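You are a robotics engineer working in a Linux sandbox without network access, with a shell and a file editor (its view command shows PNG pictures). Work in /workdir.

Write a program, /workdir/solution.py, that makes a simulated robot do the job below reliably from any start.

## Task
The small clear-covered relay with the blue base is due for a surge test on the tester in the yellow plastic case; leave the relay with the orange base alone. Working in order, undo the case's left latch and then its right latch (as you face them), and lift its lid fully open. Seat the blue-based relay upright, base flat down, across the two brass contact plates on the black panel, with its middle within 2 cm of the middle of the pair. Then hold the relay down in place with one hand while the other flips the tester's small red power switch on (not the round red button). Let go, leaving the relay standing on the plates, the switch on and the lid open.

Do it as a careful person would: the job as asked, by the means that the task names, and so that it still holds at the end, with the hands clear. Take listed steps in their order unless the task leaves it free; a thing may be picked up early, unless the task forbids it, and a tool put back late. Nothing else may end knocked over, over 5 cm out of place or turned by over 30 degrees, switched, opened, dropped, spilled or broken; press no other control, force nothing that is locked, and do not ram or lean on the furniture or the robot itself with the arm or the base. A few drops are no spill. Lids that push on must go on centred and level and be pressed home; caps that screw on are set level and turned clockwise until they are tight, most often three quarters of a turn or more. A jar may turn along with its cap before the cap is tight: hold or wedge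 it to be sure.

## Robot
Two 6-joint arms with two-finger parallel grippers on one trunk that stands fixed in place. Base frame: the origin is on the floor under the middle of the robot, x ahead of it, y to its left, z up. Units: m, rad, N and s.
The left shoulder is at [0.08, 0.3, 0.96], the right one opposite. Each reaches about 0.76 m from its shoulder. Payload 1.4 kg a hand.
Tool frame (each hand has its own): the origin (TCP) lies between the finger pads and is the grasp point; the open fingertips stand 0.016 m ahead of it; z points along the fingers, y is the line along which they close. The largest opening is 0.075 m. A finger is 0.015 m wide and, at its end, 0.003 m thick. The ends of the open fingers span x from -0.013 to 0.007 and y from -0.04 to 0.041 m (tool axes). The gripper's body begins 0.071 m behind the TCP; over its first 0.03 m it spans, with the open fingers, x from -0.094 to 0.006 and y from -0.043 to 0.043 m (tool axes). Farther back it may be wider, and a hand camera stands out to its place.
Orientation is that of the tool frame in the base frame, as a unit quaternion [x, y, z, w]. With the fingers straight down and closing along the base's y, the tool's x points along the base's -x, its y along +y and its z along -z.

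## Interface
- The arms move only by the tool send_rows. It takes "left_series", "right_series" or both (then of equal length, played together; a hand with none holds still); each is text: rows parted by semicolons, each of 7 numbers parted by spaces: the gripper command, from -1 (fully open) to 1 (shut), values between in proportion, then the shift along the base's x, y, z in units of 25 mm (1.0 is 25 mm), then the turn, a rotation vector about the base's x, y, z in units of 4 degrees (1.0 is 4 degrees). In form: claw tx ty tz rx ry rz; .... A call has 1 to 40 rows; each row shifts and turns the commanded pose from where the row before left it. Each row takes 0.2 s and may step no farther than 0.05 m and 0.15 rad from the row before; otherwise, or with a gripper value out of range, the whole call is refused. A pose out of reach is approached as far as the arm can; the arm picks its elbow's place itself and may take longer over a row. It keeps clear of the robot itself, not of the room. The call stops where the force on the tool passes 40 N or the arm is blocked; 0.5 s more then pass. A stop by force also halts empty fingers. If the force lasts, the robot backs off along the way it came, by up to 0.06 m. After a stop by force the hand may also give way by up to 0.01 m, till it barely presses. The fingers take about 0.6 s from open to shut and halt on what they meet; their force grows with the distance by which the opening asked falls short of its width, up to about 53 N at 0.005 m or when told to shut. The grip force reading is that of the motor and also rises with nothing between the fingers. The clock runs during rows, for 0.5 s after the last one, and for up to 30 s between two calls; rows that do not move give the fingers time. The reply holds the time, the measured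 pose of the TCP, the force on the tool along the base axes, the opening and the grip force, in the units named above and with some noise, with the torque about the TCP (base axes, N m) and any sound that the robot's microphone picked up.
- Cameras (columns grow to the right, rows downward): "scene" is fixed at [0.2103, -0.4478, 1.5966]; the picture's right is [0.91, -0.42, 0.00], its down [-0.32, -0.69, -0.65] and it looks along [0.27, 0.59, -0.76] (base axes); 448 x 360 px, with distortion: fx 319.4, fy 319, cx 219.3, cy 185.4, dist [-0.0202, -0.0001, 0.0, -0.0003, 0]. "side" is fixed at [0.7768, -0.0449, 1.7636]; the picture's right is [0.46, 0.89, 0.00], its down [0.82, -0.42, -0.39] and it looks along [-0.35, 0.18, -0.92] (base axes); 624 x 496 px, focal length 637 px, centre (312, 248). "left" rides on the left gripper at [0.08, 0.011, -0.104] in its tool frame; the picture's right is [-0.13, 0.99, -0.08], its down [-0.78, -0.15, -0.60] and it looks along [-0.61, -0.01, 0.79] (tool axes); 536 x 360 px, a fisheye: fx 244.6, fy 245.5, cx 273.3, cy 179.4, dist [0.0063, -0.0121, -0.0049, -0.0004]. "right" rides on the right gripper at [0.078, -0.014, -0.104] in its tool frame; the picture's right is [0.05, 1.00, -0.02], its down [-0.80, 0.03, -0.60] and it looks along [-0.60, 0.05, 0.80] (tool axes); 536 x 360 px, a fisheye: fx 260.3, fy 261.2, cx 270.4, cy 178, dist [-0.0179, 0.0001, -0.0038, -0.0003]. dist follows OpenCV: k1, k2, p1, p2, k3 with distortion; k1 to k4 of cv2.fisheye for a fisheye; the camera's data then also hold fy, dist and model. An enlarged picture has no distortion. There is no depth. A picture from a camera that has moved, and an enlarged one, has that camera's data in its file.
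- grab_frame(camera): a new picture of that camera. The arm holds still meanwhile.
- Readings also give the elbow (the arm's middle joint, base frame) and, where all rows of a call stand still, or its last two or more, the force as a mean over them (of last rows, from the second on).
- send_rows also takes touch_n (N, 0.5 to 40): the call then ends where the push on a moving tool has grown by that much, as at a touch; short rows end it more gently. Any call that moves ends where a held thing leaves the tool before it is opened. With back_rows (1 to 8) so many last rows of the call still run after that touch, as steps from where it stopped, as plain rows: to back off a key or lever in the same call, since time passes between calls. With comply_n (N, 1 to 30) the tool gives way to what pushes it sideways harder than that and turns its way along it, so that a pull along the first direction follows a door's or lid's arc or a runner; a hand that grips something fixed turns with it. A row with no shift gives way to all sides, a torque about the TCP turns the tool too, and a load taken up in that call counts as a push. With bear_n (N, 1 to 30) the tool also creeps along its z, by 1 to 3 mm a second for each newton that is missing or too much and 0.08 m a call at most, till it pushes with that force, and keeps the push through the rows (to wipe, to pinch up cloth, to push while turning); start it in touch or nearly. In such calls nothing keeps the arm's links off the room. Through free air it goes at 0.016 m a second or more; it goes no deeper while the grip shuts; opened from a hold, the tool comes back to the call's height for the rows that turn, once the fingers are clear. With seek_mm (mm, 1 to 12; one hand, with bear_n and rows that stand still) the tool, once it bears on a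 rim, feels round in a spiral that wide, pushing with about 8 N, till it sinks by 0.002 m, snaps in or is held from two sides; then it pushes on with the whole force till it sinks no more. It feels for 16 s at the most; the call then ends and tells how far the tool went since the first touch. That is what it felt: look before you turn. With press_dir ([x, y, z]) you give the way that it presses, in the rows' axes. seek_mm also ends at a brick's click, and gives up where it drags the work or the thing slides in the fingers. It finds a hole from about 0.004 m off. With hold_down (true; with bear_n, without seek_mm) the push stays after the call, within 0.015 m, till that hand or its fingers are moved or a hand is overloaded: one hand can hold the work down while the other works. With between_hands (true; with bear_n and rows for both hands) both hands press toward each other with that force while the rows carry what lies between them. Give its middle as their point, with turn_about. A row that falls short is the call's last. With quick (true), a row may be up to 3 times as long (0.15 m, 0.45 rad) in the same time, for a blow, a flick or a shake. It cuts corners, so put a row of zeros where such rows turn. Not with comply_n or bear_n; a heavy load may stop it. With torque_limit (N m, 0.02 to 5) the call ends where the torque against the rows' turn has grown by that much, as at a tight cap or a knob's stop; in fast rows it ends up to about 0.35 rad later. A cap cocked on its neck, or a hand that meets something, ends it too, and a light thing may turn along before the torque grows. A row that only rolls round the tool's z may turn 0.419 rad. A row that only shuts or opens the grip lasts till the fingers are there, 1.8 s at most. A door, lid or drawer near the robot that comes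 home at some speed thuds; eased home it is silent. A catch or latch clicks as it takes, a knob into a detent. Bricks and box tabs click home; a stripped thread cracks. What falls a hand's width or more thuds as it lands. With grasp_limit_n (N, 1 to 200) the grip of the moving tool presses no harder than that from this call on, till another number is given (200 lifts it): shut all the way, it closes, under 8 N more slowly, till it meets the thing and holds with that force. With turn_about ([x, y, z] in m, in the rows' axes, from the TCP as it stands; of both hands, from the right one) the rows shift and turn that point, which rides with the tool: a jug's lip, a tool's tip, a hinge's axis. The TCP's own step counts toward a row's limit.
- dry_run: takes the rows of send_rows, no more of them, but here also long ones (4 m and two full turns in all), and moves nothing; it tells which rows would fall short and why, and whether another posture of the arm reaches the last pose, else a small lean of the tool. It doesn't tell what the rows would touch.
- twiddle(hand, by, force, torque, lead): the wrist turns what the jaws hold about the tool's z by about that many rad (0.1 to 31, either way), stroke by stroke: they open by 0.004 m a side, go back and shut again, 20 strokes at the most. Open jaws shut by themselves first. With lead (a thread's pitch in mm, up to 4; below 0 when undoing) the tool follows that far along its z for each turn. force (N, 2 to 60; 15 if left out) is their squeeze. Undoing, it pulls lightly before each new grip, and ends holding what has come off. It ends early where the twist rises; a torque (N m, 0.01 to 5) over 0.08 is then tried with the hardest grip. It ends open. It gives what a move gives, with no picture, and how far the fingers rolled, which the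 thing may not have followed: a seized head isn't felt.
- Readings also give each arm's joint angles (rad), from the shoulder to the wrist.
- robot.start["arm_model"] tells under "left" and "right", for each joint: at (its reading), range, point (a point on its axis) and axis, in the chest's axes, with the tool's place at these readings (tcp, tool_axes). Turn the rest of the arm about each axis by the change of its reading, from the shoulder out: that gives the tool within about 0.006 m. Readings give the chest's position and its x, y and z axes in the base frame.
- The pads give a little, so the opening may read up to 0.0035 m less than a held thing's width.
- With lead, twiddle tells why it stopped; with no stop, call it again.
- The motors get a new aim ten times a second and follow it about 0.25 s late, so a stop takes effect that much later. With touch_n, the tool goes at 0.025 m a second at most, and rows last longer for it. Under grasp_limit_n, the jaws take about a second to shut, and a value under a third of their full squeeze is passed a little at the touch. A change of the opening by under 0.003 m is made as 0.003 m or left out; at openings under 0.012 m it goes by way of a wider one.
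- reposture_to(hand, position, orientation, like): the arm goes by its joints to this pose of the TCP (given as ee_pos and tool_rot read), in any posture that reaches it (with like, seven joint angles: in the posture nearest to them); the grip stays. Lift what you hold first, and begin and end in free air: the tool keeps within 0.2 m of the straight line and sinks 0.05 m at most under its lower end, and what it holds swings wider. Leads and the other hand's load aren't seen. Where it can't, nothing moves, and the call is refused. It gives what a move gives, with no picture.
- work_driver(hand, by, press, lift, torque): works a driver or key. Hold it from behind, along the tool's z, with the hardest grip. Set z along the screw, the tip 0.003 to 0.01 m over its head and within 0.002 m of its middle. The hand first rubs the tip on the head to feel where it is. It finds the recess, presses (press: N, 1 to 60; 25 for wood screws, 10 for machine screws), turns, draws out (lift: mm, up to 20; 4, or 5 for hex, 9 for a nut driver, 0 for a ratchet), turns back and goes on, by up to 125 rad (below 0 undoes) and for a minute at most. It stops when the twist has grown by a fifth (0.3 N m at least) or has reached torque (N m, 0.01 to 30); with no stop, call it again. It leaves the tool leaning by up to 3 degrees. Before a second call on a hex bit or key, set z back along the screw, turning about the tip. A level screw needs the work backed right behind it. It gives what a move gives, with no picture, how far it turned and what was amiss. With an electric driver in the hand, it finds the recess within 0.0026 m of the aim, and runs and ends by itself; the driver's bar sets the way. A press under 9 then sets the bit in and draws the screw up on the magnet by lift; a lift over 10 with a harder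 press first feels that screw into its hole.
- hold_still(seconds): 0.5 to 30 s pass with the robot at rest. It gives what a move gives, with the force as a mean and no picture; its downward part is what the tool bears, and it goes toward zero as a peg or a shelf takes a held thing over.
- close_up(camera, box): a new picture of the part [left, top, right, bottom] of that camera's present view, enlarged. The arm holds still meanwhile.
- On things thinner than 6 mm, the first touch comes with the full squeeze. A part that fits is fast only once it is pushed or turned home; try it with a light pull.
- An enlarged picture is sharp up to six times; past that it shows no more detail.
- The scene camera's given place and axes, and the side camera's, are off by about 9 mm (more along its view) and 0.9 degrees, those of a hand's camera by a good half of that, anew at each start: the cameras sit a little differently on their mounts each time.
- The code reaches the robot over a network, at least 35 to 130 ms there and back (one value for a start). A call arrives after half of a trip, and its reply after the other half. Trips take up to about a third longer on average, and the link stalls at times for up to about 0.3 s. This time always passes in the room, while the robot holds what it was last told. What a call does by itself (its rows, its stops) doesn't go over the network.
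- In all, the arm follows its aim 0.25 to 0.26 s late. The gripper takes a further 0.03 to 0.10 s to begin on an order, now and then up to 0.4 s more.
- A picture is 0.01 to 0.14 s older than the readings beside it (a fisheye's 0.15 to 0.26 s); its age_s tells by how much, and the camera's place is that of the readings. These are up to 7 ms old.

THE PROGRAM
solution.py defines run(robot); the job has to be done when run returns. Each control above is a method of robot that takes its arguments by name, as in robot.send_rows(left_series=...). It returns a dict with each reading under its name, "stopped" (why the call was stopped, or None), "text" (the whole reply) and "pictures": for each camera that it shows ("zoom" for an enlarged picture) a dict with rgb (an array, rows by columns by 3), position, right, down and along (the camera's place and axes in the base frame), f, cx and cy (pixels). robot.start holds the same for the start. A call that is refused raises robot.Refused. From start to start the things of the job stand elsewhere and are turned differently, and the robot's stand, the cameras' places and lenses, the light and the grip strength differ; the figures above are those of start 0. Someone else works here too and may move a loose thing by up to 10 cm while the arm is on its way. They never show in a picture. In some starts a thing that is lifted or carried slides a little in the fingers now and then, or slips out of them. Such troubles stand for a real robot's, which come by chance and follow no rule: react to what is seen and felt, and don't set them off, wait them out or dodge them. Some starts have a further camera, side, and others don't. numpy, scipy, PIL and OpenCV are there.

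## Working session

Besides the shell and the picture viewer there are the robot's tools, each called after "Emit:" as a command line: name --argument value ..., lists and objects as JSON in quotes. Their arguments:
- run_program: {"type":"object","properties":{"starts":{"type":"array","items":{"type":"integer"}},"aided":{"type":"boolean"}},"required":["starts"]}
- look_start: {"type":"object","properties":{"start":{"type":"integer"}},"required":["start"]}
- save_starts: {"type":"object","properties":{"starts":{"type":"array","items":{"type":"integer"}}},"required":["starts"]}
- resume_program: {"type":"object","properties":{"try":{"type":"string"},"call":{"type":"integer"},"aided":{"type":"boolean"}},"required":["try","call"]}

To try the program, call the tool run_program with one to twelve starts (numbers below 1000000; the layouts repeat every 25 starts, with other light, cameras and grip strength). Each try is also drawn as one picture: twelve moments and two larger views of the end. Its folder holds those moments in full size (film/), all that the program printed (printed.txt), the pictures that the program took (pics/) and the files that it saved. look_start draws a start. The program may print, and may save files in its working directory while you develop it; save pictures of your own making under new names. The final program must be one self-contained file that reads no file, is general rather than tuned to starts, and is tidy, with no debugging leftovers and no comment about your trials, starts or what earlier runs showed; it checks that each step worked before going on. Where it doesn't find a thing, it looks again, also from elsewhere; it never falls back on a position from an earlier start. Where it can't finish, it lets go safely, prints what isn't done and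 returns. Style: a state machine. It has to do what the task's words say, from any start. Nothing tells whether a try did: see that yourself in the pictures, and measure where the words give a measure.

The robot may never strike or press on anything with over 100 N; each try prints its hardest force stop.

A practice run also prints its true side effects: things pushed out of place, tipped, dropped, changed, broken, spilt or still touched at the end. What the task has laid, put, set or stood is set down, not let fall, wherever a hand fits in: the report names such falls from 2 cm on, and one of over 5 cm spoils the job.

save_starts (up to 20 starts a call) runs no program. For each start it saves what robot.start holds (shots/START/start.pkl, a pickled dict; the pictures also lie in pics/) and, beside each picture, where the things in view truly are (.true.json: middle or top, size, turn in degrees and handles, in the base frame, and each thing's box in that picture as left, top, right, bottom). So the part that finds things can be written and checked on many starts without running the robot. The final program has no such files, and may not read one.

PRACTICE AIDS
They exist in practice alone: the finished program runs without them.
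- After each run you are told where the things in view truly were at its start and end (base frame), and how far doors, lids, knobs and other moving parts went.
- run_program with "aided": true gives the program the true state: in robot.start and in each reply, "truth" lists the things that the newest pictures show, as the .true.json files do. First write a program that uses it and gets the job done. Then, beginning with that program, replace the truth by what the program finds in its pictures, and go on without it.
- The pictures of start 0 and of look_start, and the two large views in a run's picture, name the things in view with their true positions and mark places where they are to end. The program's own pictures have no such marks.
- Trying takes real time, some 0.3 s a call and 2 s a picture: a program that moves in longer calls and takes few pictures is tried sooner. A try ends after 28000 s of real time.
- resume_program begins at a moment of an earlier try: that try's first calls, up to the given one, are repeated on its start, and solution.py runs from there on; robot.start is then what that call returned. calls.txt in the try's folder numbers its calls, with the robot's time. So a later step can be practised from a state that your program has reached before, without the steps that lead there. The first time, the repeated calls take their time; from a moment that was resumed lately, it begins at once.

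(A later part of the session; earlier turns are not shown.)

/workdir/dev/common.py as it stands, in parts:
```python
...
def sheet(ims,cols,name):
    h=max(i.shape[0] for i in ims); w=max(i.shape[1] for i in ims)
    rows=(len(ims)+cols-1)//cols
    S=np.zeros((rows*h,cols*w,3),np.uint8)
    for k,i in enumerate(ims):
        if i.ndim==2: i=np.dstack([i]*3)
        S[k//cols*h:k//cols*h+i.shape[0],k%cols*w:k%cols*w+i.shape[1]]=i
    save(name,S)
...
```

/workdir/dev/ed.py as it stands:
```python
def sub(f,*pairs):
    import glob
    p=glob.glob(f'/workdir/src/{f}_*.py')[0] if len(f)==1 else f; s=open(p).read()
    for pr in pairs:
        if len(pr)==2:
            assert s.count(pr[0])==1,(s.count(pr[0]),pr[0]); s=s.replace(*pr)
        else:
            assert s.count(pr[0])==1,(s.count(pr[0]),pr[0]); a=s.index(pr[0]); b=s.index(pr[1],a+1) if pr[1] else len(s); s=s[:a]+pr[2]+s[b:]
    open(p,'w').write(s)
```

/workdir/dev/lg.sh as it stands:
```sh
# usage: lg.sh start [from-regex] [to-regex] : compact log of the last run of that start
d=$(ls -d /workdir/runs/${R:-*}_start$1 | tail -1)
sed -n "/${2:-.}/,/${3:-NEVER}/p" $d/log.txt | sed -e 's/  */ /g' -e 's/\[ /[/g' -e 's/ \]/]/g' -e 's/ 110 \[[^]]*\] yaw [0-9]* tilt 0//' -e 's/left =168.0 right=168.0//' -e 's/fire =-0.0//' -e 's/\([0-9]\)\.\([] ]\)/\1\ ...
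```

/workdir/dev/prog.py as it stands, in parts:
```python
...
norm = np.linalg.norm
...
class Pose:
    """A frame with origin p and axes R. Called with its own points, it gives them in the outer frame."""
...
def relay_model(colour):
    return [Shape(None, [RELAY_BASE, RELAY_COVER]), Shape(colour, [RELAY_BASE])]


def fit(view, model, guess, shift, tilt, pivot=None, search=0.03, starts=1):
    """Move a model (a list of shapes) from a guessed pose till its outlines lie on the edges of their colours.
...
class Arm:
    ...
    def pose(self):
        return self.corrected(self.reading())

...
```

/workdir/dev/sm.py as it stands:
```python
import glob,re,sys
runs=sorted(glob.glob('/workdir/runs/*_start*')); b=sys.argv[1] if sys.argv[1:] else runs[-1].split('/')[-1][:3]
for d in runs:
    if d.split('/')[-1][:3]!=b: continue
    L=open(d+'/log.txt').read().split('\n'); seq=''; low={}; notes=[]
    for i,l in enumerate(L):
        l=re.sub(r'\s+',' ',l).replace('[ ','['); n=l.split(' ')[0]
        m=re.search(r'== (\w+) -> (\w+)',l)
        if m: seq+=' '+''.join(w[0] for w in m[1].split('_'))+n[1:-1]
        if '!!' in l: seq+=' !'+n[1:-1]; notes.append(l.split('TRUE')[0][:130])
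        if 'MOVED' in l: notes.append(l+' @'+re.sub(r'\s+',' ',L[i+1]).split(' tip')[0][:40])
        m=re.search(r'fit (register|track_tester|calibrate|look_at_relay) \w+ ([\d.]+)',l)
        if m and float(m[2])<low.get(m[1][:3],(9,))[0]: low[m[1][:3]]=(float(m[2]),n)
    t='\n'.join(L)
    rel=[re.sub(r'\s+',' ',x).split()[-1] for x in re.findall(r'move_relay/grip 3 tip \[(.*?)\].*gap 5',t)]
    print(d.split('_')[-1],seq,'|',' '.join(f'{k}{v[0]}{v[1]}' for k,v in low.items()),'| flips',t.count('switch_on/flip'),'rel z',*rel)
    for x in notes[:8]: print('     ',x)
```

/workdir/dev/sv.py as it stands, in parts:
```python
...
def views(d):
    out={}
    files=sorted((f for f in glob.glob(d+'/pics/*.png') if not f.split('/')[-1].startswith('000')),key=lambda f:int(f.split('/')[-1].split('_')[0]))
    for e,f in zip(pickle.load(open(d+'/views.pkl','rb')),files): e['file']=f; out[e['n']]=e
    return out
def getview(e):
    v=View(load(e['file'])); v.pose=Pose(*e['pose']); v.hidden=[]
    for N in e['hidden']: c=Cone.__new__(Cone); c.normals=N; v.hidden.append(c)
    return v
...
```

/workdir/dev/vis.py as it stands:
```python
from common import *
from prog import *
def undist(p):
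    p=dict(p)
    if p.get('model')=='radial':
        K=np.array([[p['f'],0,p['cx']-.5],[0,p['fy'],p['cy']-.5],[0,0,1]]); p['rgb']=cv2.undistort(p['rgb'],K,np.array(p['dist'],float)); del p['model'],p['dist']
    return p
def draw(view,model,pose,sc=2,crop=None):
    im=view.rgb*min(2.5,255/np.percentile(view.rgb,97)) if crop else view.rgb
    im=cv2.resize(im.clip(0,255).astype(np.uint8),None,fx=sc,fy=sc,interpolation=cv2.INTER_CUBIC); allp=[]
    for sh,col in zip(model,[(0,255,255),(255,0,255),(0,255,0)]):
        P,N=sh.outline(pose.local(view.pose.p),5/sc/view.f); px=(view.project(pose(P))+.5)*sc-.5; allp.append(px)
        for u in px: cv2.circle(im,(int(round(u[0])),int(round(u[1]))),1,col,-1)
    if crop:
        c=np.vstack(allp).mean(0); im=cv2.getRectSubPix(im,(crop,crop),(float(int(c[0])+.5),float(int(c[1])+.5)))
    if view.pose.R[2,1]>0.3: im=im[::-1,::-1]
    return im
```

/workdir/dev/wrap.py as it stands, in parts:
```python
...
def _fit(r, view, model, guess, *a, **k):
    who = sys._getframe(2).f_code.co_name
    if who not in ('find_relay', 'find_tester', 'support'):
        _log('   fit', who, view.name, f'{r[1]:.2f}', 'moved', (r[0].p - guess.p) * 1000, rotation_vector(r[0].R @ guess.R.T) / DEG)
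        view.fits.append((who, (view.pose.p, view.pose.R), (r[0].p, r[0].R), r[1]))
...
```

```bash
cd /workdir/dev && python3 sm.py; python3 lat.py 029
```

```text
start107  S16 LL30 RL45 OL62 SR91 SO93 BN113 SO151 PB171 PB173 C178 | cal0.4[9] reg0.62[148] tra0.74[115] | flips 6 rel z 113.4
      [106] MOVED relay [71.2 9.5 112. ] tilt 0 @[106] r bring_near/slide_tester 11
      [145] MOVED relay [69.4 13.4 112. ] tilt 0 @[145] l switch_on/flip 2
      [166] MOVED relay [65.8 11.5 112. ] tilt 0 @[166] r put_back/slide_tester 13
start113  S17 LL31 RL46 OL63 SR64 BN76 !83 !93 SR121 SR149 SO183 PB201 PB203 C208 | cal0.51[9] reg0.58[180] tra0.85[33] | flips 2 rel z 119.3 120.1
      [83] !! SETBACK the relay has moved 
      [93] !! SETBACK the relay has moved 
      [106] MOVED relay [205.9 -251.2 28. ] tilt 0 @[106] r move_relay/grip 3
      [118] MOVED relay [72. -34.4 111. ] tilt 4 @[118] r move_relay/grip 3
start114  S16 LL30 RL45 OL63 SR93 SO95 BN113 !184 SO227 PB250 PB252 C257 | cal0.47[9] reg0.62[193] tra0.83[17] | flips 15 rel z 113.8
      [65] MOVED relay [120.8 -248.1 29. ] tilt 0 @[65] r travel/travel 18
      [184] !! SETBACK the lever doesn't go over 
      [206] MOVED relay [74.9 7.5 113. ] tilt 0 @[206] r feel/nudge 1
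start115  S17 LL31 RL47 OL64 SR89 SO129 PB132 C137 | cal0.55[9] reg0.64[126] tra0.88[132] | flips 6 rel z 117.1
start116  S17 !35 !57 !78 LL96 RL111 OL128 SR129 BN142 SR167 SO200 PB217 PB219 C224 | cal0.46[13] reg0.63[197] tra0.87[144] | flips 2 rel z 117.4
      [35] !! SETBACK the hasp doesn't hang open 
      [57] !! SETBACK the hasp doesn't hang open 
      [78] !! SETBACK the hasp doesn't hang open 
start117  S17 LL31 RL47 OL49 BN61 !78 OL86 !97 SR107 BN118 SR120 BN131 SR133 BN145 SR147 BN160 SR162 BN173 SR175 BN187 PB205 | cal0.49[9] reg0.77[10] tra0.8[162] | flips 0 rel z
      [78] !! SETBACK the right arm was stopped: stopped in row 16 (right hand): the held thing left the tool; the commanded pose is now
      [95] MOVED relay [80. -251.7 28. ] tilt 0 @[95] r move_relay/grip 3
      [97] !! SETBACK the right arm was stopped: stopped in row 7 (right hand): the held thing left the tool; the commanded pose is now 
start123  S17 LL32 RL50 OL67 SR93 SO101 SR128 SO163 PB166 C171 | cal0.48[13] reg0.69[160] tra0.87[18] | flips 3 rel z 111.8 119.7
      [99] MOVED relay [12.7 49.1 111. ] tilt 1 @[99] r travel/travel 24
      [100] MOVED relay [3.6 54.2 111. ] tilt 0 @[100] fit register right 0.77 moved [ 1.
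start124  S17 LL31 RL46 OL64 SR65 BN78 SR108 SO144 PB147 C152 | cal0.51[13] reg0.71[112] tra0.8[18] | flips 4 rel z 121.2
      [81] MOVED relay [67.5 -221.8 28. ] tilt 0 @[81] l travel/travel 11
      [82] MOVED relay [89.8 -214.8 28. ] tilt 0 @[82] fit spot left 0.08 moved [-1.6 3. -
029:107 [24] r h1 t24 y0 [-99, -113, 112] F [0, 9] -> [-117, 114] gap 9.4  end [-87, -141, 112] 168.0 0.0 mv [1, -1, 0] hasp 1
029:107 [39] r h-3 t24 y180 [103, -113, 112] F [0, 8] -> [-117, 114] gap 8.8  end [88, -140, 113] 168.0 168.0 mv [0, 1, 0] hasp 1
029:113 [25] r h0 t31 y0 [-103, -126, 114] F [-4, 12] -> [-130, 115] gap 9.8  end [-88, -143, 106] 168.0 0.0 mv [-10, -8, -4] hasp 1
029:113 [40] r h-2 t24 y-180 [100, -114, 111] F [-7, 8] -> [-118, 113] gap 8.8  end [90, -144, 109] 168.0 168.0 mv [0, 0, 0] hasp 1
029:114 [24] r h2 t24 y0 [-102, -116, 112] F [1, 10] -> [-121, 115] gap 9.4  end [-85, -140, 108] 168.0 0.0 mv [0, 0, 0] hasp 1
029:114 [39] r h-1 t24 y180 [102, -116, 117] F [-4, 10] -> [-120, 119] gap 8.5  end [89, -141, 112] 168.0 168.0 mv [1, 0, 0] hasp 1
029:115 [25] l h-8 t24 y-10 [-100, -114, 113] F [1, 9] -> [-119, 112] gap 10.6  end [-87, -144, 111] 168.0 0.0 mv [1, 0, 0] hasp 1
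029:115 [41] r h0 t24 y-180 [101, -114, 111] F [-3, 8] -> [-118, 113] gap 9.0  end [88, -142, 106] 168.0 168.0 mv [1, 0, 0] hasp 1
029:116 [29] l h-21 t24 y-21 [-98, -115, 120] F [-2, 14] -> [-118, 122] gap 9.0  end [-90, -135, 122] 0.0 0.0 mv [1, 0, 0] hasp 0
029:116 [51] l h-20 t25 y-20 [-98, -114, 121] F [-2, 14] -> [-118, 123] gap 9.6  end [-90, -136, 124] 0.0 0.0 mv [1, -1, 0] hasp 0
029:116 [72] l h-19 t25 y-20 [-98, -115, 120] F [-2, 13] -> [-118, 122] gap 9.2  end [-89, -136, 122] 0.0 0.0 mv [1, 0, 0] hasp 0
029:116 [90] l h-22 t24 y160 [-99, -115, 116] F [-3, 10] -> [-120, 113] gap 10.4  end [-112, -135, 111] 168.0 0.0 mv [1, 0, 0] hasp 1
029:116 [105] r h-1 t24 y180 [100, -113, 112] F [-6, 9] -> [-118, 114] gap 8.6  end [88, -141, 107] 168.0 168.0 mv [1, 0, 0] hasp 1
029:117 [25] r h2 t24 y0 [-102, -114, 110] F [0, 9] -> [-118, 112] gap 9.2  end [-87, -140, 110] 168.0 0.0 mv [1, 0, 0] hasp 1
029:117 [41] r h-1 t24 y180 [101, -113, 111] F [3, 10] -> [-117, 112] gap 9.1  end [88, -143, 108] 168.0 168.0 mv [0, 0, 0] hasp 1
029:123 [26] r h-0 t34 y-0 [-99, -113, 111] F [1, 12] -> [-118, 112] gap 10.9  end [-88, -142, 106] 168.0 0.0 mv [0, 1, 0] hasp 1
029:123 [44] r h-1 t44 y180 [102, -114, 110] F [1, 11] -> [-117, 114] gap 9.9  end [87, -142, 105] 168.0 168.0 mv [2, 1, 0] hasp 1
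029:124 [25] r h1 t45 y1 [-101, -112, 114] F [-6, 9] -> [-115, 118] gap 9.8  end [-87, -143, 107] 168.0 0.0 mv [2, 1, 0] hasp 1
029:124 [40] r h-1 t34 y180 [102, -114, 111] F [2, 11] -> [-119, 114] gap 10.1  end [89, -142, 107] 168.0 168.0 mv [0, 0, 0] hasp 1
```

```bash
cd /workdir/dev && sh lg.sh 117 '^\[6[0-9]\]' '^\[121\]' | grep -v 'settle\|corr\|slide_tester' | cut -c1-150
```

```text
[61] == BRING_NEAR -> OPEN_LID cpu 29 t 121 TRUE case [592.3 -38.4 748] -53.4  lid=-0.0 24 [78.6 -247.1 28] yaw 70 tilt 0
[62] r travel/travel 17 tip [-57.7 -328.3 327.3] h-10 t24 y-100 F [2.5 -3 -5.2] gap 33.7 
[63] fit track_tester side 0.89 moved [0.8 3.1 0] [0 0 -0.1]
[64] r travel/travel 9 tip [-96.5 -165.5 129.8] h-0 t55 y-91 F [-0.4 1.5 3.4] gap 39.8 
[65] fit register right 0.85 moved [-5.6 23.9 4] [3 0.7 3.1]
[66] r open_lid/reach 5 tip [-96.9 -121.3 104.1] h-0 t54 y-90 F [-0.9 -6.1 2.3] gap 39.8 
[68] r open_lid/nudge 1 tip [-98.7 -116.5 98.3] h0 t54 y-90 F [-0.6 -6.8 0.5] gap 39.8 
[69] r open_lid/grip 3 tip [-98.2 -116.3 98.5] h-0 t54 y-90 F [-0.2 -6 0.2] gap 15.0 
[70] r <module>/open_lid 40 tip [-96.1 13.9 305.7] h-1 t67 y-92 F [-1.2 -12.7 -0.7] gap 15.0 
[71] r <module>/open_lid 20 tip [-94.8 120.6 341.1] h-0 t84 y-93 F [0.8 3.5 0.9] gap 0.0 stopped in row 16 (right hand): the held thing left the tool;
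[72] r open_lid/grip 3 tip [-95.1 120.6 341] h-1 t84 y-93 F [0 1.4 0.8] gap 40.0 
[73] r <module>/open_lid 5 tip [-95.7 81.5 363.6] h-1 t83 y-92 F [-0.2 11.2 3.2] gap 40.0 
[74] r travel/travel 11 tip [-20.3 -229.7 264.4] h-10 t30 y-100 F [-0.5 -1.2 -2] gap 0.0 
[76] r travel/travel 6 tip [-61.6 -325.8 325.8] h-10 t25 y-100 F [1.9 0.9 -1.7] gap 0.0 
[78] fit <genexpr> right 0.88 moved [8.7 -3.9 -5.9] [-0.4 -0.4 -0.7]
[78] fit <genexpr> right 0.88 moved [8.9 -4.2 -5.8] [-0.4 -0.6 -0.8]
[78] fit <genexpr> side 0.86 moved [2.6 5.2 0] [0 0 -0.6]
[78] fit <genexpr> side 0.85 moved [2.8 5.2 0] [0 0 -0.6]
[78] fit <genexpr> scene 0.76 moved [1.3 3.8 0] [0 0 -1]
[78] fit <genexpr> scene 0.76 moved [1.7 4.5 0] [0 0 -0.9]
[78] fit <genexpr> right 0.03 moved [0 -0 -0.1] [0 0 0]
[78] fit <genexpr> side 0.51 moved [-0.2 -0.5 -0.4] [0 0 0]
[78] fit <genexpr> scene 0.02 moved [-0 -0 -0] [0 0 0]
[78] fit <genexpr> right 0.02 moved [-0 -0 -0] [0 0 0]
[78] fit <genexpr> side 0.42 moved [-1.2 -2.4 -0.4] [0 0 0]
[78] fit <genexpr> scene 0.01 moved [-0 -0 -0] [0 0 0]
[78] fit <genexpr> right 0.02 moved [-0 0 -0] [0 0 0]
[78] fit <genexpr> side 0.16 moved [0.3 -1.3 -0.2] [0 0 0]
[78] fit <genexpr> scene 0.01 moved [-0 -0 -0] [0 0 0]
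[78] fit <genexpr> right 0.01 moved [0 -0 0] [0 0 0]
[78] fit <genexpr> side 0.20 moved [1.2 -1.7 -0.3] [0 0 0]
[78] fit <genexpr> scene 0.01 moved [-0 0 -0] [0 0 0]
[78] fit <genexpr> right 0.22 moved [0.6 0.5 1.5] [0 0 0]
[78] fit <genexpr> side 0.17 moved [1.5 0.2 -0.4] [0 0 0]
[78] fit <genexpr> scene 0.02 moved [-0 0.1 -0] [0 0 0]
[78] fit <genexpr> right 0.21 moved [0.5 0.4 1.3] [0 0 0]
[78] fit <genexpr> side 0.16 moved [0.2 -0.3 -0.1] [0 0 0]
[78] fit <genexpr> scene 0.03 moved [0.1 0.1 0] [0 0 0]
[78] fit <genexpr> right 0.23 moved [0.4 0.3 1.2] [0 0 0]
[78] fit <genexpr> side 0.19 moved [-0.3 -0.4 0.1] [0 0 0]
[78] fit <genexpr> scene 0.06 moved [0.1 0.1 0.1] [0 0 0]
[78] fit <genexpr> right 0.23 moved [0.4 0.3 1] [0 0 0]
[78] fit <genexpr> side 0.20 moved [1.7 1.3 0.1] [0 0 0]
[78] fit <genexpr> scene 0.06 moved [-0.1 -0.1 -0] [0 0 0]
[78] fit <genexpr> right 0.24 moved [0.3 0.3 0.9] [0 0 0]
[78] fit <genexpr> side 0.20 moved [0.5 0.3 0] [0 0 0]
[78] fit <genexpr> scene 0.05 moved [-0.1 -0.2 0] [0 0 0]
[78] fit <genexpr> right 0.24 moved [0.3 0.2 0.7] [0 0 0]
[78] fit <genexpr> side 0.21 moved [-0.7 -0.6 -0.1] [0 0 0]
[78] fit <genexpr> scene 0.04 moved [-0.1 -0.1 0] [0 0 0]
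[78] fit <genexpr> right 0.25 moved [0.2 0.2 0.6] [0 0 0]
[78] fit <genexpr> side 0.21 moved [-1.7 -1.2 -0.2] [0 0 0]
[78] fit <genexpr> scene 0.04 moved [0 0 0] [0 0 0]
[78] fit <genexpr> right 0.26 moved [0.2 0.1 0.5] [0 0 0]
[78] fit <genexpr> side 0.15 moved [0.4 0.1 -0] [0 0 0]
[78] fit <genexpr> scene 0.05 moved [0 -0 0] [0 0 0]
[78] fit <genexpr> right 0.28 moved [0.2 0.1 0.5] [0 0 0]
[78] fit <genexpr> side 0.08 moved [-0 -0.2 -0] [0 0 0]
[78] fit <genexpr> scene 0.05 moved [-0.1 -0 -0] [0 0 0]
[78] fit <genexpr> right 0.29 moved [0.2 0.1 0.4] [0 0 0]
[78] fit <genexpr> side 0.07 moved [-0.1 -0.3 -0] [0 0 0]
[78] fit <genexpr> scene 0.07 moved [-0 -0 -0] [0 0 0]
[78] fit <genexpr> right 0.30 moved [0.2 0.1 0.3] [0 0 0]
[78] fit <genexpr> side 0.04 moved [-0.1 -0.1 -0] [0 0 0]
[78] fit <genexpr> scene 0.10 moved [-0 0.1 -0.1] [0 0 0]
[78] fit <genexpr> right 0.32 moved [0.2 0.1 0.3] [0 0 0]
[78] fit <genexpr> side 0.02 moved [-0.1 -0 -0] [0 0 0]
[78] fit <genexpr> scene 0.27 moved [1.7 1.3 0.5] [0 0 0]
[78] fit <genexpr> right 0.35 moved [0.2 0.1 0.2] [0 0 0]
[78] fit <genexpr> side 0.01 moved [-0 -0 -0] [0 0 0]
[78] fit <genexpr> scene 0.27 moved [1 0.9 0.3] [0 0 0]
[78] fit <genexpr> right 0.38 moved [0.2 0.1 0.2] [0 0 0]
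[78] fit <genexpr> side 0.01 moved [-0.1 -0.1 -0] [0 0 0]
[78] fit <genexpr> scene 0.28 moved [0.8 0.7 0.2] [0 0 0]
[78] fit <genexpr> right 0.42 moved [0.2 0.1 0.2] [0 0 0]
[78] fit <genexpr> side 0.33 moved [0.4 0.3 0] [0 0 0]
[78] fit <genexpr> scene 0.29 moved [0.7 0.7 0.1] [0 0 0]
[78] fit <genexpr> right 0.52 moved [0.3 0.1 0.2] [0 0 0]
[78] fit <genexpr> side 0.35 moved [0.2 0.2 -0] [0 0 0]
[78] fit <genexpr> scene 0.44 moved [0.4 0.5 0] [0 0 0]
[78] fit <genexpr> right 0.77 moved [0.4 0.2 0.2] [0 0 0]
[78] fit <genexpr> side 0.38 moved [0.3 0.1 -0] [0 0 0]
[78] fit <genexpr> scene 0.35 moved [0.4 0.6 -0] [0 0 0]
[78] fit <genexpr> right 0.84 moved [0.2 -0.2 0.3] [0 0 0]
[78] fit <genexpr> side 0.90 moved [0.4 -0.4 -0.1] [0 0 0]
[78] fit <genexpr> scene 0.73 moved [0.5 1.3 -0.3] [0 0 0]
[78] fit <genexpr> right 0.81 moved [0.4 0.3 0.1] [0 0 0]
[78] fit <genexpr> side 0.39 moved [0.2 0 -0] [0 0 0]
[78] fit <genexpr> scene 0.37 moved [0.3 0.7 -0.1] [0 0 0]
[78] fit <genexpr> right 0.82 moved [0.3 0.1 0.1] [0 0 0]
[78] fit <genexpr> side 0.56 moved [1.4 1 0.2] [0 0 0]
[78] fit <genexpr> scene 0.42 moved [0.4 1 -0.2] [0 0 0]
[78] fit <genexpr> right 0.83 moved [0.3 0 0.1] [0 0 0]
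[78] fit <genexpr> side 0.76 moved [0.7 0.5 0.1] [0 0 0]
[78] fit <genexpr> scene 0.47 moved [0.5 1.3 -0.2] [0 0 0]
[78] fit <genexpr> right 0.83 moved [0.2 -0.1 0.2] [0 0 0]
[78] fit <genexpr> side 0.79 moved [-0.3 -0.5 -0.4] [0 0 0]
[78] fit <genexpr> scene 0.61 moved [0.6 1.5 -0.2] [0 0 0]
[78] fit <genexpr> right 0.84 moved [0.2 -0.2 0.3] [0 0 0]
[78] fit <genexpr> side 0.90 moved [0.4 -0.4 -0.1] [0 0 0]
[78] fit <genexpr> scene 0.73 moved [0.5 1.3 -0.3] [0 0 0]
[78] fit <genexpr> right 0.83 moved [0.1 -0.2 0.4] [0 0 0]
[78] fit <genexpr> side 0.90 moved [-0.7 -1.2 -0.4] [0 0 0]
[78] fit <genexpr> scene 0.79 moved [0.2 0.6 -0.3] [0 0 0]
[78] fit <genexpr> right 0.83 moved [0 -0.2 0.4] [0 0 0]
[78] fit <genexpr> side 0.65 moved [-0.2 -0.5 -0] [0 0 0]
[78] fit <genexpr> scene 0.74 moved [0.1 -0.1 -0.2] [0 0 0]
[78] fit <genexpr> right 0.80 moved [-0 -0 0.4] [0 0 0]
[78] fit <genexpr> side 0.65 moved [-0.2 -0.1 0] [0 0 0]
[78] fit <genexpr> scene 0.60 moved [0.1 -0.3 -0] [0 0 0]
[78] fit <genexpr> right 0.77 moved [-0 -0 0.5] [0 0 0]
[78] fit <genexpr> side 0.67 moved [-0.3 -0 0] [0 0 0]
[78] fit <genexpr> scene 0.54 moved [0.2 -0.2 0.1] [0 0 0]
[78] lid 106 TRUE case [594.8 -35.8 748] -53.8  lid=105.0 24 [81.1 -250.1 28] yaw 71 tilt 0 power=-18.0 
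[78] !! SETBACK the right arm was stopped: stopped in row 16 (right hand): the held thing left the tool; the commanded pose is now the measured one TR
[79] l let_go/relax 1 tip [-345.2 -113.4 330.2] h-66 t25 y-155 F [0.9 -0.1 -0.1] gap 75.0 
[80] r let_go/relax 1 tip [-63.3 -325.2 325.7] h-10 t25 y-100 F [1.1 -1 -0.3] gap 0.0 
[81] fit track_tester side 0.86 moved [2.9 5.1 0] [0 0 -0.7]
[82] r travel/travel 5 tip [-17.3 -237.5 270.2] h-9 t30 y-99 F [-0.5 0.1 2.3] gap 0.0 
[84] r travel/travel 6 tip [-53.9 -334.6 326.9] h-9 t25 y-99 F [0.9 -1 -4.5] gap 0.0 
[86] fit <genexpr> right 0.87 moved [7.6 -9 -5.8] [-0.4 -0.5 -0.2]
[86] fit <genexpr> right 0.87 moved [8 -9 -5.9] [-0.3 -0.7 -0.3]
[86] fit <genexpr> side 0.86 moved [-0.2 0.1 0] [0 0 0.1]
[86] fit <genexpr> side 0.85 moved [-0.1 0.2 0] [0 0 0.1]
[86] fit <genexpr> scene 0.77 moved [-1.6 -1.3 0] [0 0 -0.4]
[86] fit <genexpr> scene 0.77 moved [-1.2 -0.6 0] [0 0 -0.1]
[86] fit <genexpr> right 0.03 moved [0.1 -0.1 -0.1] [0 0 0]
[86] fit <genexpr> side 0.51 moved [-0.2 -0.5 -0.4] [0 0 0]
[86] fit <genexpr> scene 0.02 moved [-0 -0 -0] [0 0 0]
[86] fit <genexpr> right 0.02 moved [0 -0 -0] [0 0 0]
[86] fit <genexpr> side 0.42 moved [-1.2 -2.4 -0.4] [0 0 0]
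[86] fit <genexpr> scene 0.01 moved [-0 -0 -0] [0 0 0]
[86] fit <genexpr> right 0.01 moved [-0 -0 -0.1] [0 0 0]
[86] fit <genexpr> side 0.16 moved [0.4 -1.3 -0.2] [0 0 0]
[86] fit <genexpr> scene 0.01 moved [-0 -0 -0] [0 0 0]
[86] fit <genexpr> right 0.01 moved [0 -0 0] [0 0 0]
[86] fit <genexpr> side 0.20 moved [1.2 -1.6 -0.3] [0 0 0]
[86] fit <genexpr> scene 0.01 moved [-0 -0 -0] [0 0 0]
[86] fit <genexpr> right 0.07 moved [0.5 0.4 1.2] [0 0 0]
[86] fit <genexpr> side 0.17 moved [1.5 0.2 -0.4] [0 0 0]
[86] fit <genexpr> scene 0.02 moved [-0 0.1 -0] [0 0 0]
[86] fit <genexpr> right 0.28 moved [0.9 0.7 2.5] [0 0 0]
[86] fit <genexpr> side 0.16 moved [0.2 -0.3 -0.1] [0 0 0]
[86] fit <genexpr> scene 0.03 moved [0.1 0.1 0] [0 0 0]
[86] fit <genexpr> right 0.23 moved [0.4 0.3 1.1] [0 0 0]
[86] fit <genexpr> side 0.19 moved [-0.4 -0.4 0.1] [0 0 0]
[86] fit <genexpr> scene 0.06 moved [0.1 0 0.1] [0 0 0]
[86] fit <genexpr> right 0.23 moved [0.4 0.2 0.9] [0 0 0]
[86] fit <genexpr> side 0.21 moved [1.7 1.2 0.1] [0 0 0]
[86] fit <genexpr> scene 0.06 moved [-0.1 -0.1 -0] [0 0 0]
[86] fit <genexpr> right 0.24 moved [0.3 0.2 0.7] [0 0 0]
[86] fit <genexpr> side 0.20 moved [0.5 0.3 0] [0 0 0]
[86] fit <genexpr> scene 0.05 moved [-0 -0.1 0] [0 0 0]
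[86] fit <genexpr> right 0.24 moved [0.3 0.2 0.6] [0 0 0]
[86] fit <genexpr> side 0.21 moved [-0.7 -0.7 -0.1] [0 0 0]
[86] fit <genexpr> scene 0.04 moved [-0.1 -0.1 0] [0 0 0]
[86] fit <genexpr> right 0.26 moved [0.2 0.1 0.5] [0 0 0]
[86] fit <genexpr> side 0.21 moved [-1.7 -1.2 -0.2] [0 0 0]
[86] fit <genexpr> scene 0.03 moved [0 0 0] [0 0 0]
[86] fit <genexpr> right 0.28 moved [0.2 0.1 0.4] [0 0 0]
[86] fit <genexpr> side 0.15 moved [0.5 0.1 0] [0 0 0]
[86] fit <genexpr> scene 0.04 moved [-0 -0 -0] [0 0 0]
[86] fit <genexpr> right 0.28 moved [0.2 0.1 0.4] [0 0 0]
[86] fit <genexpr> side 0.09 moved [-0 -0.1 -0] [0 0 0]
[86] fit <genexpr> scene 0.05 moved [-0.1 -0 -0] [0 0 0]
[86] fit <genexpr> right 0.31 moved [0.2 0.1 0.2] [0 0 0]
[86] fit <genexpr> side 0.07 moved [-0.2 -0.3 -0] [0 0 0]
[86] fit <genexpr> scene 0.07 moved [0 0 0] [0 0 0]
[86] fit <genexpr> right 0.32 moved [0.2 0 0.2] [0 0 0]
[86] fit <genexpr> side 0.03 moved [-0.1 -0.1 -0] [0 0 0]
[86] fit <genexpr> scene 0.10 moved [-0 0.1 -0] [0 0 0]
[86] fit <genexpr> right 0.35 moved [0.2 -0 0.2] [0 0 0]
[86] fit <genexpr> side 0.01 moved [-0.1 0 -0] [0 0 0]
[86] fit <genexpr> scene 0.27 moved [1.7 1.3 0.5] [0 0 0]
[86] fit <genexpr> right 0.40 moved [0.2 -0 0.1] [0 0 0]
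[86] fit <genexpr> side 0.01 moved [-0 -0 -0] [0 0 0]
[86] fit <genexpr> scene 0.27 moved [1 0.9 0.3] [0 0 0]
[86] fit <genexpr> right 0.43 moved [0.1 0.1 0.1] [0 0 0]
[86] fit <genexpr> side 0.01 moved [-0.1 -0.1 -0] [0 0 0]
[86] fit <genexpr> scene 0.28 moved [0.9 0.7 0.2] [0 0 0]
[86] fit <genexpr> right 0.46 moved [0.1 0.2 0.1] [0 0 0]
[86] fit <genexpr> side 0.33 moved [0.4 0.3 0] [0 0 0]
[86] fit <genexpr> scene 0.29 moved [0.7 0.7 0.2] [0 0 0]
[86] fit <genexpr> right 0.55 moved [0.3 0.1 0.1] [0 0 0]
[86] fit <genexpr> side 0.35 moved [0.2 0.2 -0] [0 0 0]
[86] fit <genexpr> scene 0.43 moved [0.4 0.5 0] [0 0 0]
[86] fit <genexpr> right 0.74 moved [0.3 0.4 0] [0 0 0]
[86] fit <genexpr> side 0.38 moved [0.3 0.1 -0] [0 0 0]
[86] fit <genexpr> scene 0.35 moved [0.4 0.6 -0] [0 0 0]
[86] fit <genexpr> right 0.83 moved [-0 0.1 0.2] [0 0 0]
[86] fit <genexpr> side 0.90 moved [0.4 -0.4 -0.1] [0 0 0]
[86] fit <genexpr> scene 0.74 moved [0.5 1.4 -0.3] [0 0 0]
[86] fit <genexpr> right 0.80 moved [0.2 0.4 0] [0 0 0]
[86] fit <genexpr> side 0.39 moved [0.2 -0 -0] [0 0 0]
[86] fit <genexpr> scene 0.36 moved [0.3 0.7 -0.1] [0 0 0]
[86] fit <genexpr> right 0.83 moved [0.2 0.4 0] [0 0 0]
[86] fit <genexpr> side 0.47 moved [1.3 0.9 0.2] [0 0 0]
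[86] fit <genexpr> scene 0.42 moved [0.4 1 -0.2] [0 0 0]
[86] fit <genexpr> right 0.83 moved [0.1 0.3 0.1] [0 0 0]
[86] fit <genexpr> side 0.76 moved [0.7 0.5 0.1] [0 0 0]
[86] fit <genexpr> scene 0.47 moved [0.5 1.3 -0.2] [0 0 0]
[86] fit <genexpr> right 0.84 moved [0 0.2 0.1] [0 0 0]
[86] fit <genexpr> side 0.79 moved [-0.3 -0.5 -0.4] [0 0 0]
[86] fit <genexpr> scene 0.60 moved [0.6 1.5 -0.2] [0 0 0]
[86] fit <genexpr> right 0.83 moved [-0 0.1 0.2] [0 0 0]
[86] fit <genexpr> side 0.90 moved [0.4 -0.4 -0.1] [0 0 0]
[86] fit <genexpr> scene 0.74 moved [0.5 1.4 -0.3] [0 0 0]
[86] fit <genexpr> right 0.83 moved [-0 0 0.2] [0 0 0]
[86] fit <genexpr> side 0.90 moved [-0.8 -1.2 -0.4] [0 0 0]
[86] fit <genexpr> scene 0.79 moved [0.2 0.6 -0.3] [0 0 0]
[86] fit <genexpr> right 0.83 moved [-0.1 0 0.3] [0 0 0]
[86] fit <genexpr> side 0.65 moved [-0.2 -0.5 0] [0 0 0]
[86] fit <genexpr> scene 0.74 moved [0.1 -0.1 -0.2] [0 0 0]
[86] fit <genexpr> right 0.82 moved [-0.1 0 0.3] [0 0 0]
[86] fit <genexpr> side 0.65 moved [-0.3 -0.1 0] [0 0 0]
[86] fit <genexpr> scene 0.60 moved [0.2 -0.3 -0] [0 0 0]
[86] fit <genexpr> right 0.81 moved [-0.1 0.1 0.3] [0 0 0]
[86] fit <genexpr> side 0.67 moved [-0.3 -0 0] [0 0 0]
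[86] fit <genexpr> scene 0.54 moved [0.2 -0.1 0.1] [0 0 0]
[86] lid 106 TRUE case [594.8 -35.8 748] -53.8  lid=105.0 24 [81.1 -250.1 28] yaw 71 tilt 0 power=-18.0 
[86] == OPEN_LID -> SEAT_RELAY cpu 71 t 181 TRUE case [594.8 -35.8 748] -53.8  lid=105.0 24 [81.1 -250.1 28] yaw 71 tilt 0 power=-18.0 
[87] fit track_tester side 0.86 moved [-0 0 0] [0 0 -0]
[88] r travel/travel 18 tip [58.3 -241.8 94.6] h-108 t44 y162 F [-0.8 -1.6 1.9] gap 56.4 
[89] fit spot right 0.64 moved [2.2 -6.3 -19] [0 0 -4.1]
[89] fit <genexpr> right 0.65 moved [0 -0.2 -0.1] [0 0 0.1]
[89] fit <genexpr> right 0.70 moved [0 -0 0.1] [1.7 -0.1 -0.3]
[89] fit <genexpr> right 0.70 moved [0.1 -0.1 0.1] [1.6 -0.1 -0.3]
[89] relay [88 -251.7 29] h47 t180 y68 TRUE case [594.8 -35.8 748] -53.8  lid=105.0 24 [81.1 -250.1 28] yaw 71 tilt 0 power=-18.0 
[90] r move_relay/reach 5 tip [82.2 -246 67.4] h-111 t45 y158 F [-0.3 -1.9 1.2] gap 56.4 
[92] fit spot right 0.71 moved [-0.3 -0 3.2] [0 -0 2.1]
[92] fit <genexpr> right 0.71 moved [-0 0 0] [0 -0 0]
[92] fit <genexpr> right 0.75 moved [-0.2 0.6 0.3] [1.7 0.2 0]
[92] fit <genexpr> right 0.75 moved [-0.2 0.6 0.3] [1.7 0.2 0]
[92] relay [87.3 -251.8 29] h-197 t180 y70 TRUE case [594.8 -35.8 748] -53.8  lid=105.0 24 [81.1 -250.1 28] yaw 71 tilt 0 power=-18.0 
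[93] r move_relay/nudge 3 tip [92.7 -254.3 33.5] h-112 t46 y157 F [-1.2 -0.1 0.8] gap 56.4 
[95] MOVED relay [80 -251.7 28] tilt 0
[95] r move_relay/grip 3 tip [94.2 -255.9 30.6] h-112 t46 y158 F [-0.8 0.8 0.7] gap 34.7 
[96] r move_relay/nudge 3 tip [92.6 -260.8 56.1] h-113 t46 y159 F [-1.9 -4.7 -1.4] gap 34.7 
[97] r travel/travel 28 tip [83.8 -217.8 126.9] h-103 t35 y179 F [-0.1 -2.2 1] gap 10.8 stopped in row 7 (right hand): the held thing left the tool; t
[97] !! SETBACK the right arm was stopped: stopped in row 7 (right hand): the held thing left the tool; the commanded pose is now the measured one TRU
[98] l let_go/relax 1 tip [-339 -122.5 328.3] h-65 t25 y-154 F [-4 -1.7 -5.2] gap 75.0 
[99] r let_go/relax 1 tip [83.2 -217.7 127.1] h-103 t35 y179 F [-0.5 -0.6 -0.9] gap 0.0 
[100] r let_go/nudge 5 tip [64.1 -217.3 164.8] h-104 t35 y-180 F [1.1 1 -1.1] gap 0.0 
[101] r travel/travel 15 tip [-53.5 -332.6 329.8] h-10 t25 y-100 F [2.5 3.6 2.4] gap 0.0 
[102] fit track_tester side 0.86 moved [-0 0 0] [0 0 -0]
[103] r travel/travel 9 tip [34.3 -367.9 106.3] h-28 t11 y-118 F [-1.2 1 2.1] gap 74.8 
[104] find_relay right blue 0.28 [170.8 -178.5 29.4] h-90 t180 y84
[104] find_relay right blue 0.36 [174.5 -183.2 22.5] h-48 t90 y132
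[105] r travel/travel 9 tip [-6.4 -139.1 163.8] h-9 t21 y-99 F [-2 -10.6 -3.2] gap 74.8 
[106] find_relay right blue 0.28 [158.3 -196 25.4] h-90 t180 y136
[106] find_relay right blue 0.66 [161.7 -191.3 22.7] h-48 t90 y132
[107] r travel/travel 9 tip [-55.6 -332.1 330.3] h-9 t25 y-99 F [1.7 2.6 3.5] gap 74.8 
[107] == SEAT_RELAY -> BRING_NEAR cpu 88 t 248 TRUE case [594.8 -35.8 748] -53.8  lid=105.0 24 [154 -203.1 17] yaw 41 tilt 91 power=-18.0 
[108] fit track_tester side 0.86 moved [-0 0 0] [0 0 -0]
[109] r travel/travel 15 tip [0.8 -181.6 112] h-1 t40 y-180 F [0.3 1 2.6] gap 35.1 
[110] fit register right 0.86 moved [6.3 -7.4 13.9] [-0.7 -1.4 0.4]
[118] == BRING_NEAR -> SEAT_RELAY cpu 91 t 268 TRUE case [582.5 -44.4 748] -54.0  lid=105.0 24 [155.2 -187.4 17] yaw 41 tilt 91 power=-18.0 
[119] r travel/travel 15 tip [-53.6 -318.3 325.8] h-9 t25 y-100 F [0.8 0.9 -3.5] gap 33.7 
[120] fit track_tester side 0.87 moved [-0 2.1 0] [0 0 -0.1]
[120] == SEAT_RELAY -> BRING_NEAR cpu 92 t 272 TRUE case [582.5 -44.4 748] -54.0  lid=105.0 24 [155.2 -187.4 17] yaw 41 tilt 91 power=-18.0 
[121] fit track_tester side 0.87 moved [-0 2.1 0] [0 0 -0.1]
```

```bash
cd /workdir/dev && python3 - <<'E'
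from ed import sub
sub('wrap.py',("    who = sys._getframe(2).f_code.co_name\n","    who = [f.name for f in traceback.extract_stack(limit=8) if f.name not in ('new', '_fit', '<genexpr>', '<listcomp>', 'best_of')][-1]\n"),
("('find_relay', 'find_tester', 'support')","('find_relay', 'find_tester', 'support', 'measure_lid')"))
E
sh lg.sh 113 '^\[79\]' '^\[121\]' | grep -v 'settle\|let_go\|feel\|track' | sed 's/TRUE case.*24 \[/T [/' | cut -c1-130 | head -60
```

```text
[79] r travel/travel 11 tip [198.8 -264.8 96.1] h-22 t51 y-112 F [-0.6 1 4.7] gap 55.8 
[80] fit spot right 0.58 moved [-2 -7 -3] [0 0 -0.5]
[80] fit <genexpr> right 0.57 moved [0.1 -0 -0] [0 0 -0.1]
[80] fit <genexpr> right 0.65 moved [0.3 0.3 -0.2] [1.2 0.6 1.8]
[80] fit <genexpr> right 0.65 moved [0.3 0.3 -0.2] [1.2 0.7 1.8]
[80] corr r [-0.9 1.7 2.4] offset [-5.9 1 -6] skew [0.6 0.8 1.4]
[80] relay [212.1 -248.8 29] h83 t180 y69 T [203.6 -249.1 28] yaw 67 tilt 0 power=-18.0 
[81] r move_relay/reach 4 tip [210.1 -260.1 61.9] h-22 t50 y-112 F [-1.8 -3.3 1.7] gap 55.8 
[83] fit spot right 0.48 moved [27 -0.1 -12.9] [0 0 0.7]
[83] find_relay right blue 0.48 [210.4 -247.8 30.3] h-90 t180 y70
[83] find_relay right blue 0.15 [187.5 -330.6 15.2] h-199 t90 y-19
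[83] fit <genexpr> right 0.48 moved [0 0 -0] [0 0 -0]
[83] fit <genexpr> right 0.48 moved [0 0 -0] [-0 -0 -0]
[83] fit <genexpr> right 0.51 moved [28.4 -2 -14.9] [-0.4 0.5 -0.7]
[83] corr r [-0.5 -0.4 13.2] offset [-6.4 0.7 7.3] skew [0.4 0.3 1.7]
[83] relay [223.4 -222.5 29] h-200 t180 y69 T [203.6 -249.1 28] yaw 67 tilt 0 power=-18.0 
[83] !! SETBACK the relay has moved T [203.6 -249.1 28] yaw 67 tilt 0 power=-18.0 
[87] r travel/travel 11 tip [45.2 -382.3 337.3] h5 t25 y-84 F [1 -0.3 -3] gap 55.8 
[89] r travel/travel 11 tip [215.7 -245.3 97.5] h-21 t51 y-110 F [-0.1 2.6 1.5] gap 55.8 
[90] fit spot right 0.54 moved [-1.7 -2.5 -6] [0 0 -0.9]
[90] fit <genexpr> right 0.53 moved [0.1 -0 -0.1] [0 0 -0.1]
[90] fit <genexpr> right 0.54 moved [-0.1 -0 0.1] [0 0.6 -0]
[90] fit <genexpr> right 0.46 moved [-7.2 -0.1 5.5] [2 -0.5 1.4]
[90] corr r [-0.8 0 5.6] offset [-7.2 0.7 12.8] skew [0.4 -0.2 1.7]
[90] relay [225 -225.1 29] h-23 t180 y68 T [203.6 -249.1 28] yaw 67 tilt 0 power=-18.0 
[91] r move_relay/reach 4 tip [222.5 -236.8 63.2] h-21 t50 y-111 F [-1.4 -3.1 3.8] gap 55.8 
[93] fit spot right 0.48 moved [18.8 -0.8 -1.3] [0 0 -1.5]
[93] find_relay right blue 0.50 [233.2 -207.8 27.5] h-90 t180 y67
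[93] fit <genexpr> right 0.50 moved [-0 0 0] [0 0 0.1]
[93] fit <genexpr> right 0.49 moved [-1.7 -0.1 1] [0.5 -1.1 0.2]
[93] fit <genexpr> right 0.49 moved [-1.7 -0.1 1] [0.5 -1.1 0.2]
[93] corr r [0 -0 1.5] offset [-7.2 0.7 14.3] skew [0.4 -0.2 1.7]
[93] relay [233.2 -207.8 29] h-90 t180 y67 T [203.6 -249.1 28] yaw 67 tilt 0 power=-18.0 
[93] !! SETBACK the relay has moved T [203.6 -249.1 28] yaw 67 tilt 0 power=-18.0 
[97] r travel/travel 11 tip [44.3 -381 337.2] h6 t25 y-85 F [1 -0.7 -4.5] gap 55.8 
[99] r travel/travel 12 tip [224.2 -230.9 95.8] h-23 t56 y-113 F [-0.6 1 3.8] gap 55.8 
[100] fit spot right 0.52 moved [-22.7 -0.9 7.5] [0 0 1]
[100] find_relay right blue 0.53 [225.2 -228.9 36.5] h-90 t180 y68
[100] fit <genexpr> right 0.54 moved [-0.2 -0 0.2] [0 0 0]
[100] fit <genexpr> right 0.54 moved [-0 -0 0] [-0.1 0.4 -0]
[100] fit <genexpr> right 0.54 moved [0 -0 -0] [-0.1 0.5 -0]
[100] corr r [-0.4 -0.2 -7.6] offset [-7.7 0.5 6.7] skew [0.4 -0.6 1.8]
[100] relay [225.2 -228.9 29] h-176 t180 y68 T [203.6 -249.1 28] yaw 67 tilt 0 power=-18.0 
[101] r move_relay/reach 2 tip [224.8 -236 66.5] h-22 t56 y-113 F [-1.1 1.2 4.7] gap 55.8 
[103] fit spot right 0.51 moved [-0.4 2.5 4.2] [-0 -0 -1.2]
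[103] find_relay right blue 0.49 [222.9 -227.9 33] h-90 t180 y67
[103] fit <genexpr> right 0.51 moved [-0.4 -0.1 0.2] [0 0 -0.5]
[103] fit <genexpr> right 0.51 moved [-0.6 0.1 0.3] [0.3 -1.2 0.5]
[103] fit <genexpr> right 0.51 moved [-1.1 -0.1 0.5] [0.4 0.5 -0.3]
[103] corr r [0.8 0.2 -3.9] offset [-6.9 0.8 2.8] skew [0.5 0.6 1.5]
[103] relay [222.6 -228.4 29] h-258 t180 y68 T [203.6 -249.1 28] yaw 67 tilt 0 power=-18.0 
[104] r move_relay/nudge 3 tip [225.9 -223.6 30.2] h-22 t54 y-111 F [-0.8 -2.9 3.7] gap 55.8 
[106] MOVED relay [205.9 -251.2 28] tilt 0
[106] r move_relay/grip 3 tip [226.9 -218.4 33.7] h-22 t54 y-112 F [-0.3 -1.6 2.1] gap 33.9 
[107] r move_relay/nudge 3 tip [225.1 -222 58.2] h-22 t53 y-111 F [1.2 1.5 -4.8] gap 33.9 
[108] r travel/travel 18 tip [80.7 3.4 149.9] h-1 t55 y-91 F [-0.3 -8.9 -1.1] gap 33.9 
[109] fit register right 0.64 moved [-4.6 1.1 13.8] [0.2 0.3 2.9]
[109] corr r [-0.1 -1.9 -13.5] offset [-7 -1.1 -10.6] skew [3.1 0.4 3]
[118] MOVED relay [72 -34.4 111] tilt 4
[118] r move_relay/grip 3 tip [75.7 11.6 119.3] h-2 t56 y-92 F [0.3 1.3 1.1] gap 56.0 
```

```bash
cd /workdir/dev && python3 sv.py 113 4 1.1 80 83 93 103
```

```text
(no output)
```

View /workdir/dev/v/s.png

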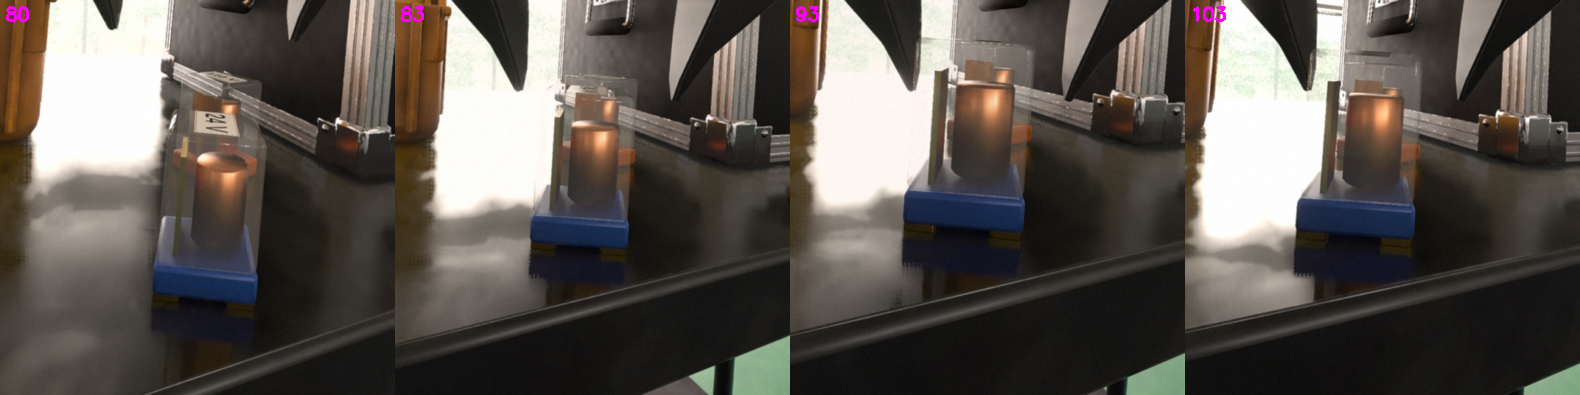

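```bash
cd /workdir/dev && cat > t.py <<'E'
from sv import *
ims=[]
V=views('/workdir/runs/029_start113')
for n in(83,93,103):
    e=V[n]; who,vp,P,q=max(e['fits'][-3:],key=lambda f:f[3]); v=getview(e); v.pose=Pose(*vp); P=Pose(*P)
    ims.append(draw(v,relay_model(blue),P,500/v.size[0]*1.5,420))
for n in(83,93,103):
    e=V[n]; who,vp,P,q=max(e['fits'][-3:],key=lambda f:f[3]); v=getview(e); v.pose=Pose(*vp); P=Pose(*P)
    Q,s=fit(v,relay_model(blue)[1:],P,0.02,(.03,.03,.15),search=.08,starts=6)
    print(n,v.size,v.f,norm(P.p-v.pose.p),norm(Q.p-v.pose.p),s)
    ims.append(draw(v,relay_model(blue),Q,500/v.size[0]*1.5,420))
sheet(ims,3,'v/s.png')
E
python3 t.py
```

```text
83 [536 536] 514.3 0.19255871816058498 0.16996808895522034 0.5341831833839132
93 [536 536] 514.0 0.1802938959141572 0.24956060135037716 0.6040639038155431
103 [536 536] 507.3 0.15861168791343114 0.23147412535058023 0.5916497100042802
```

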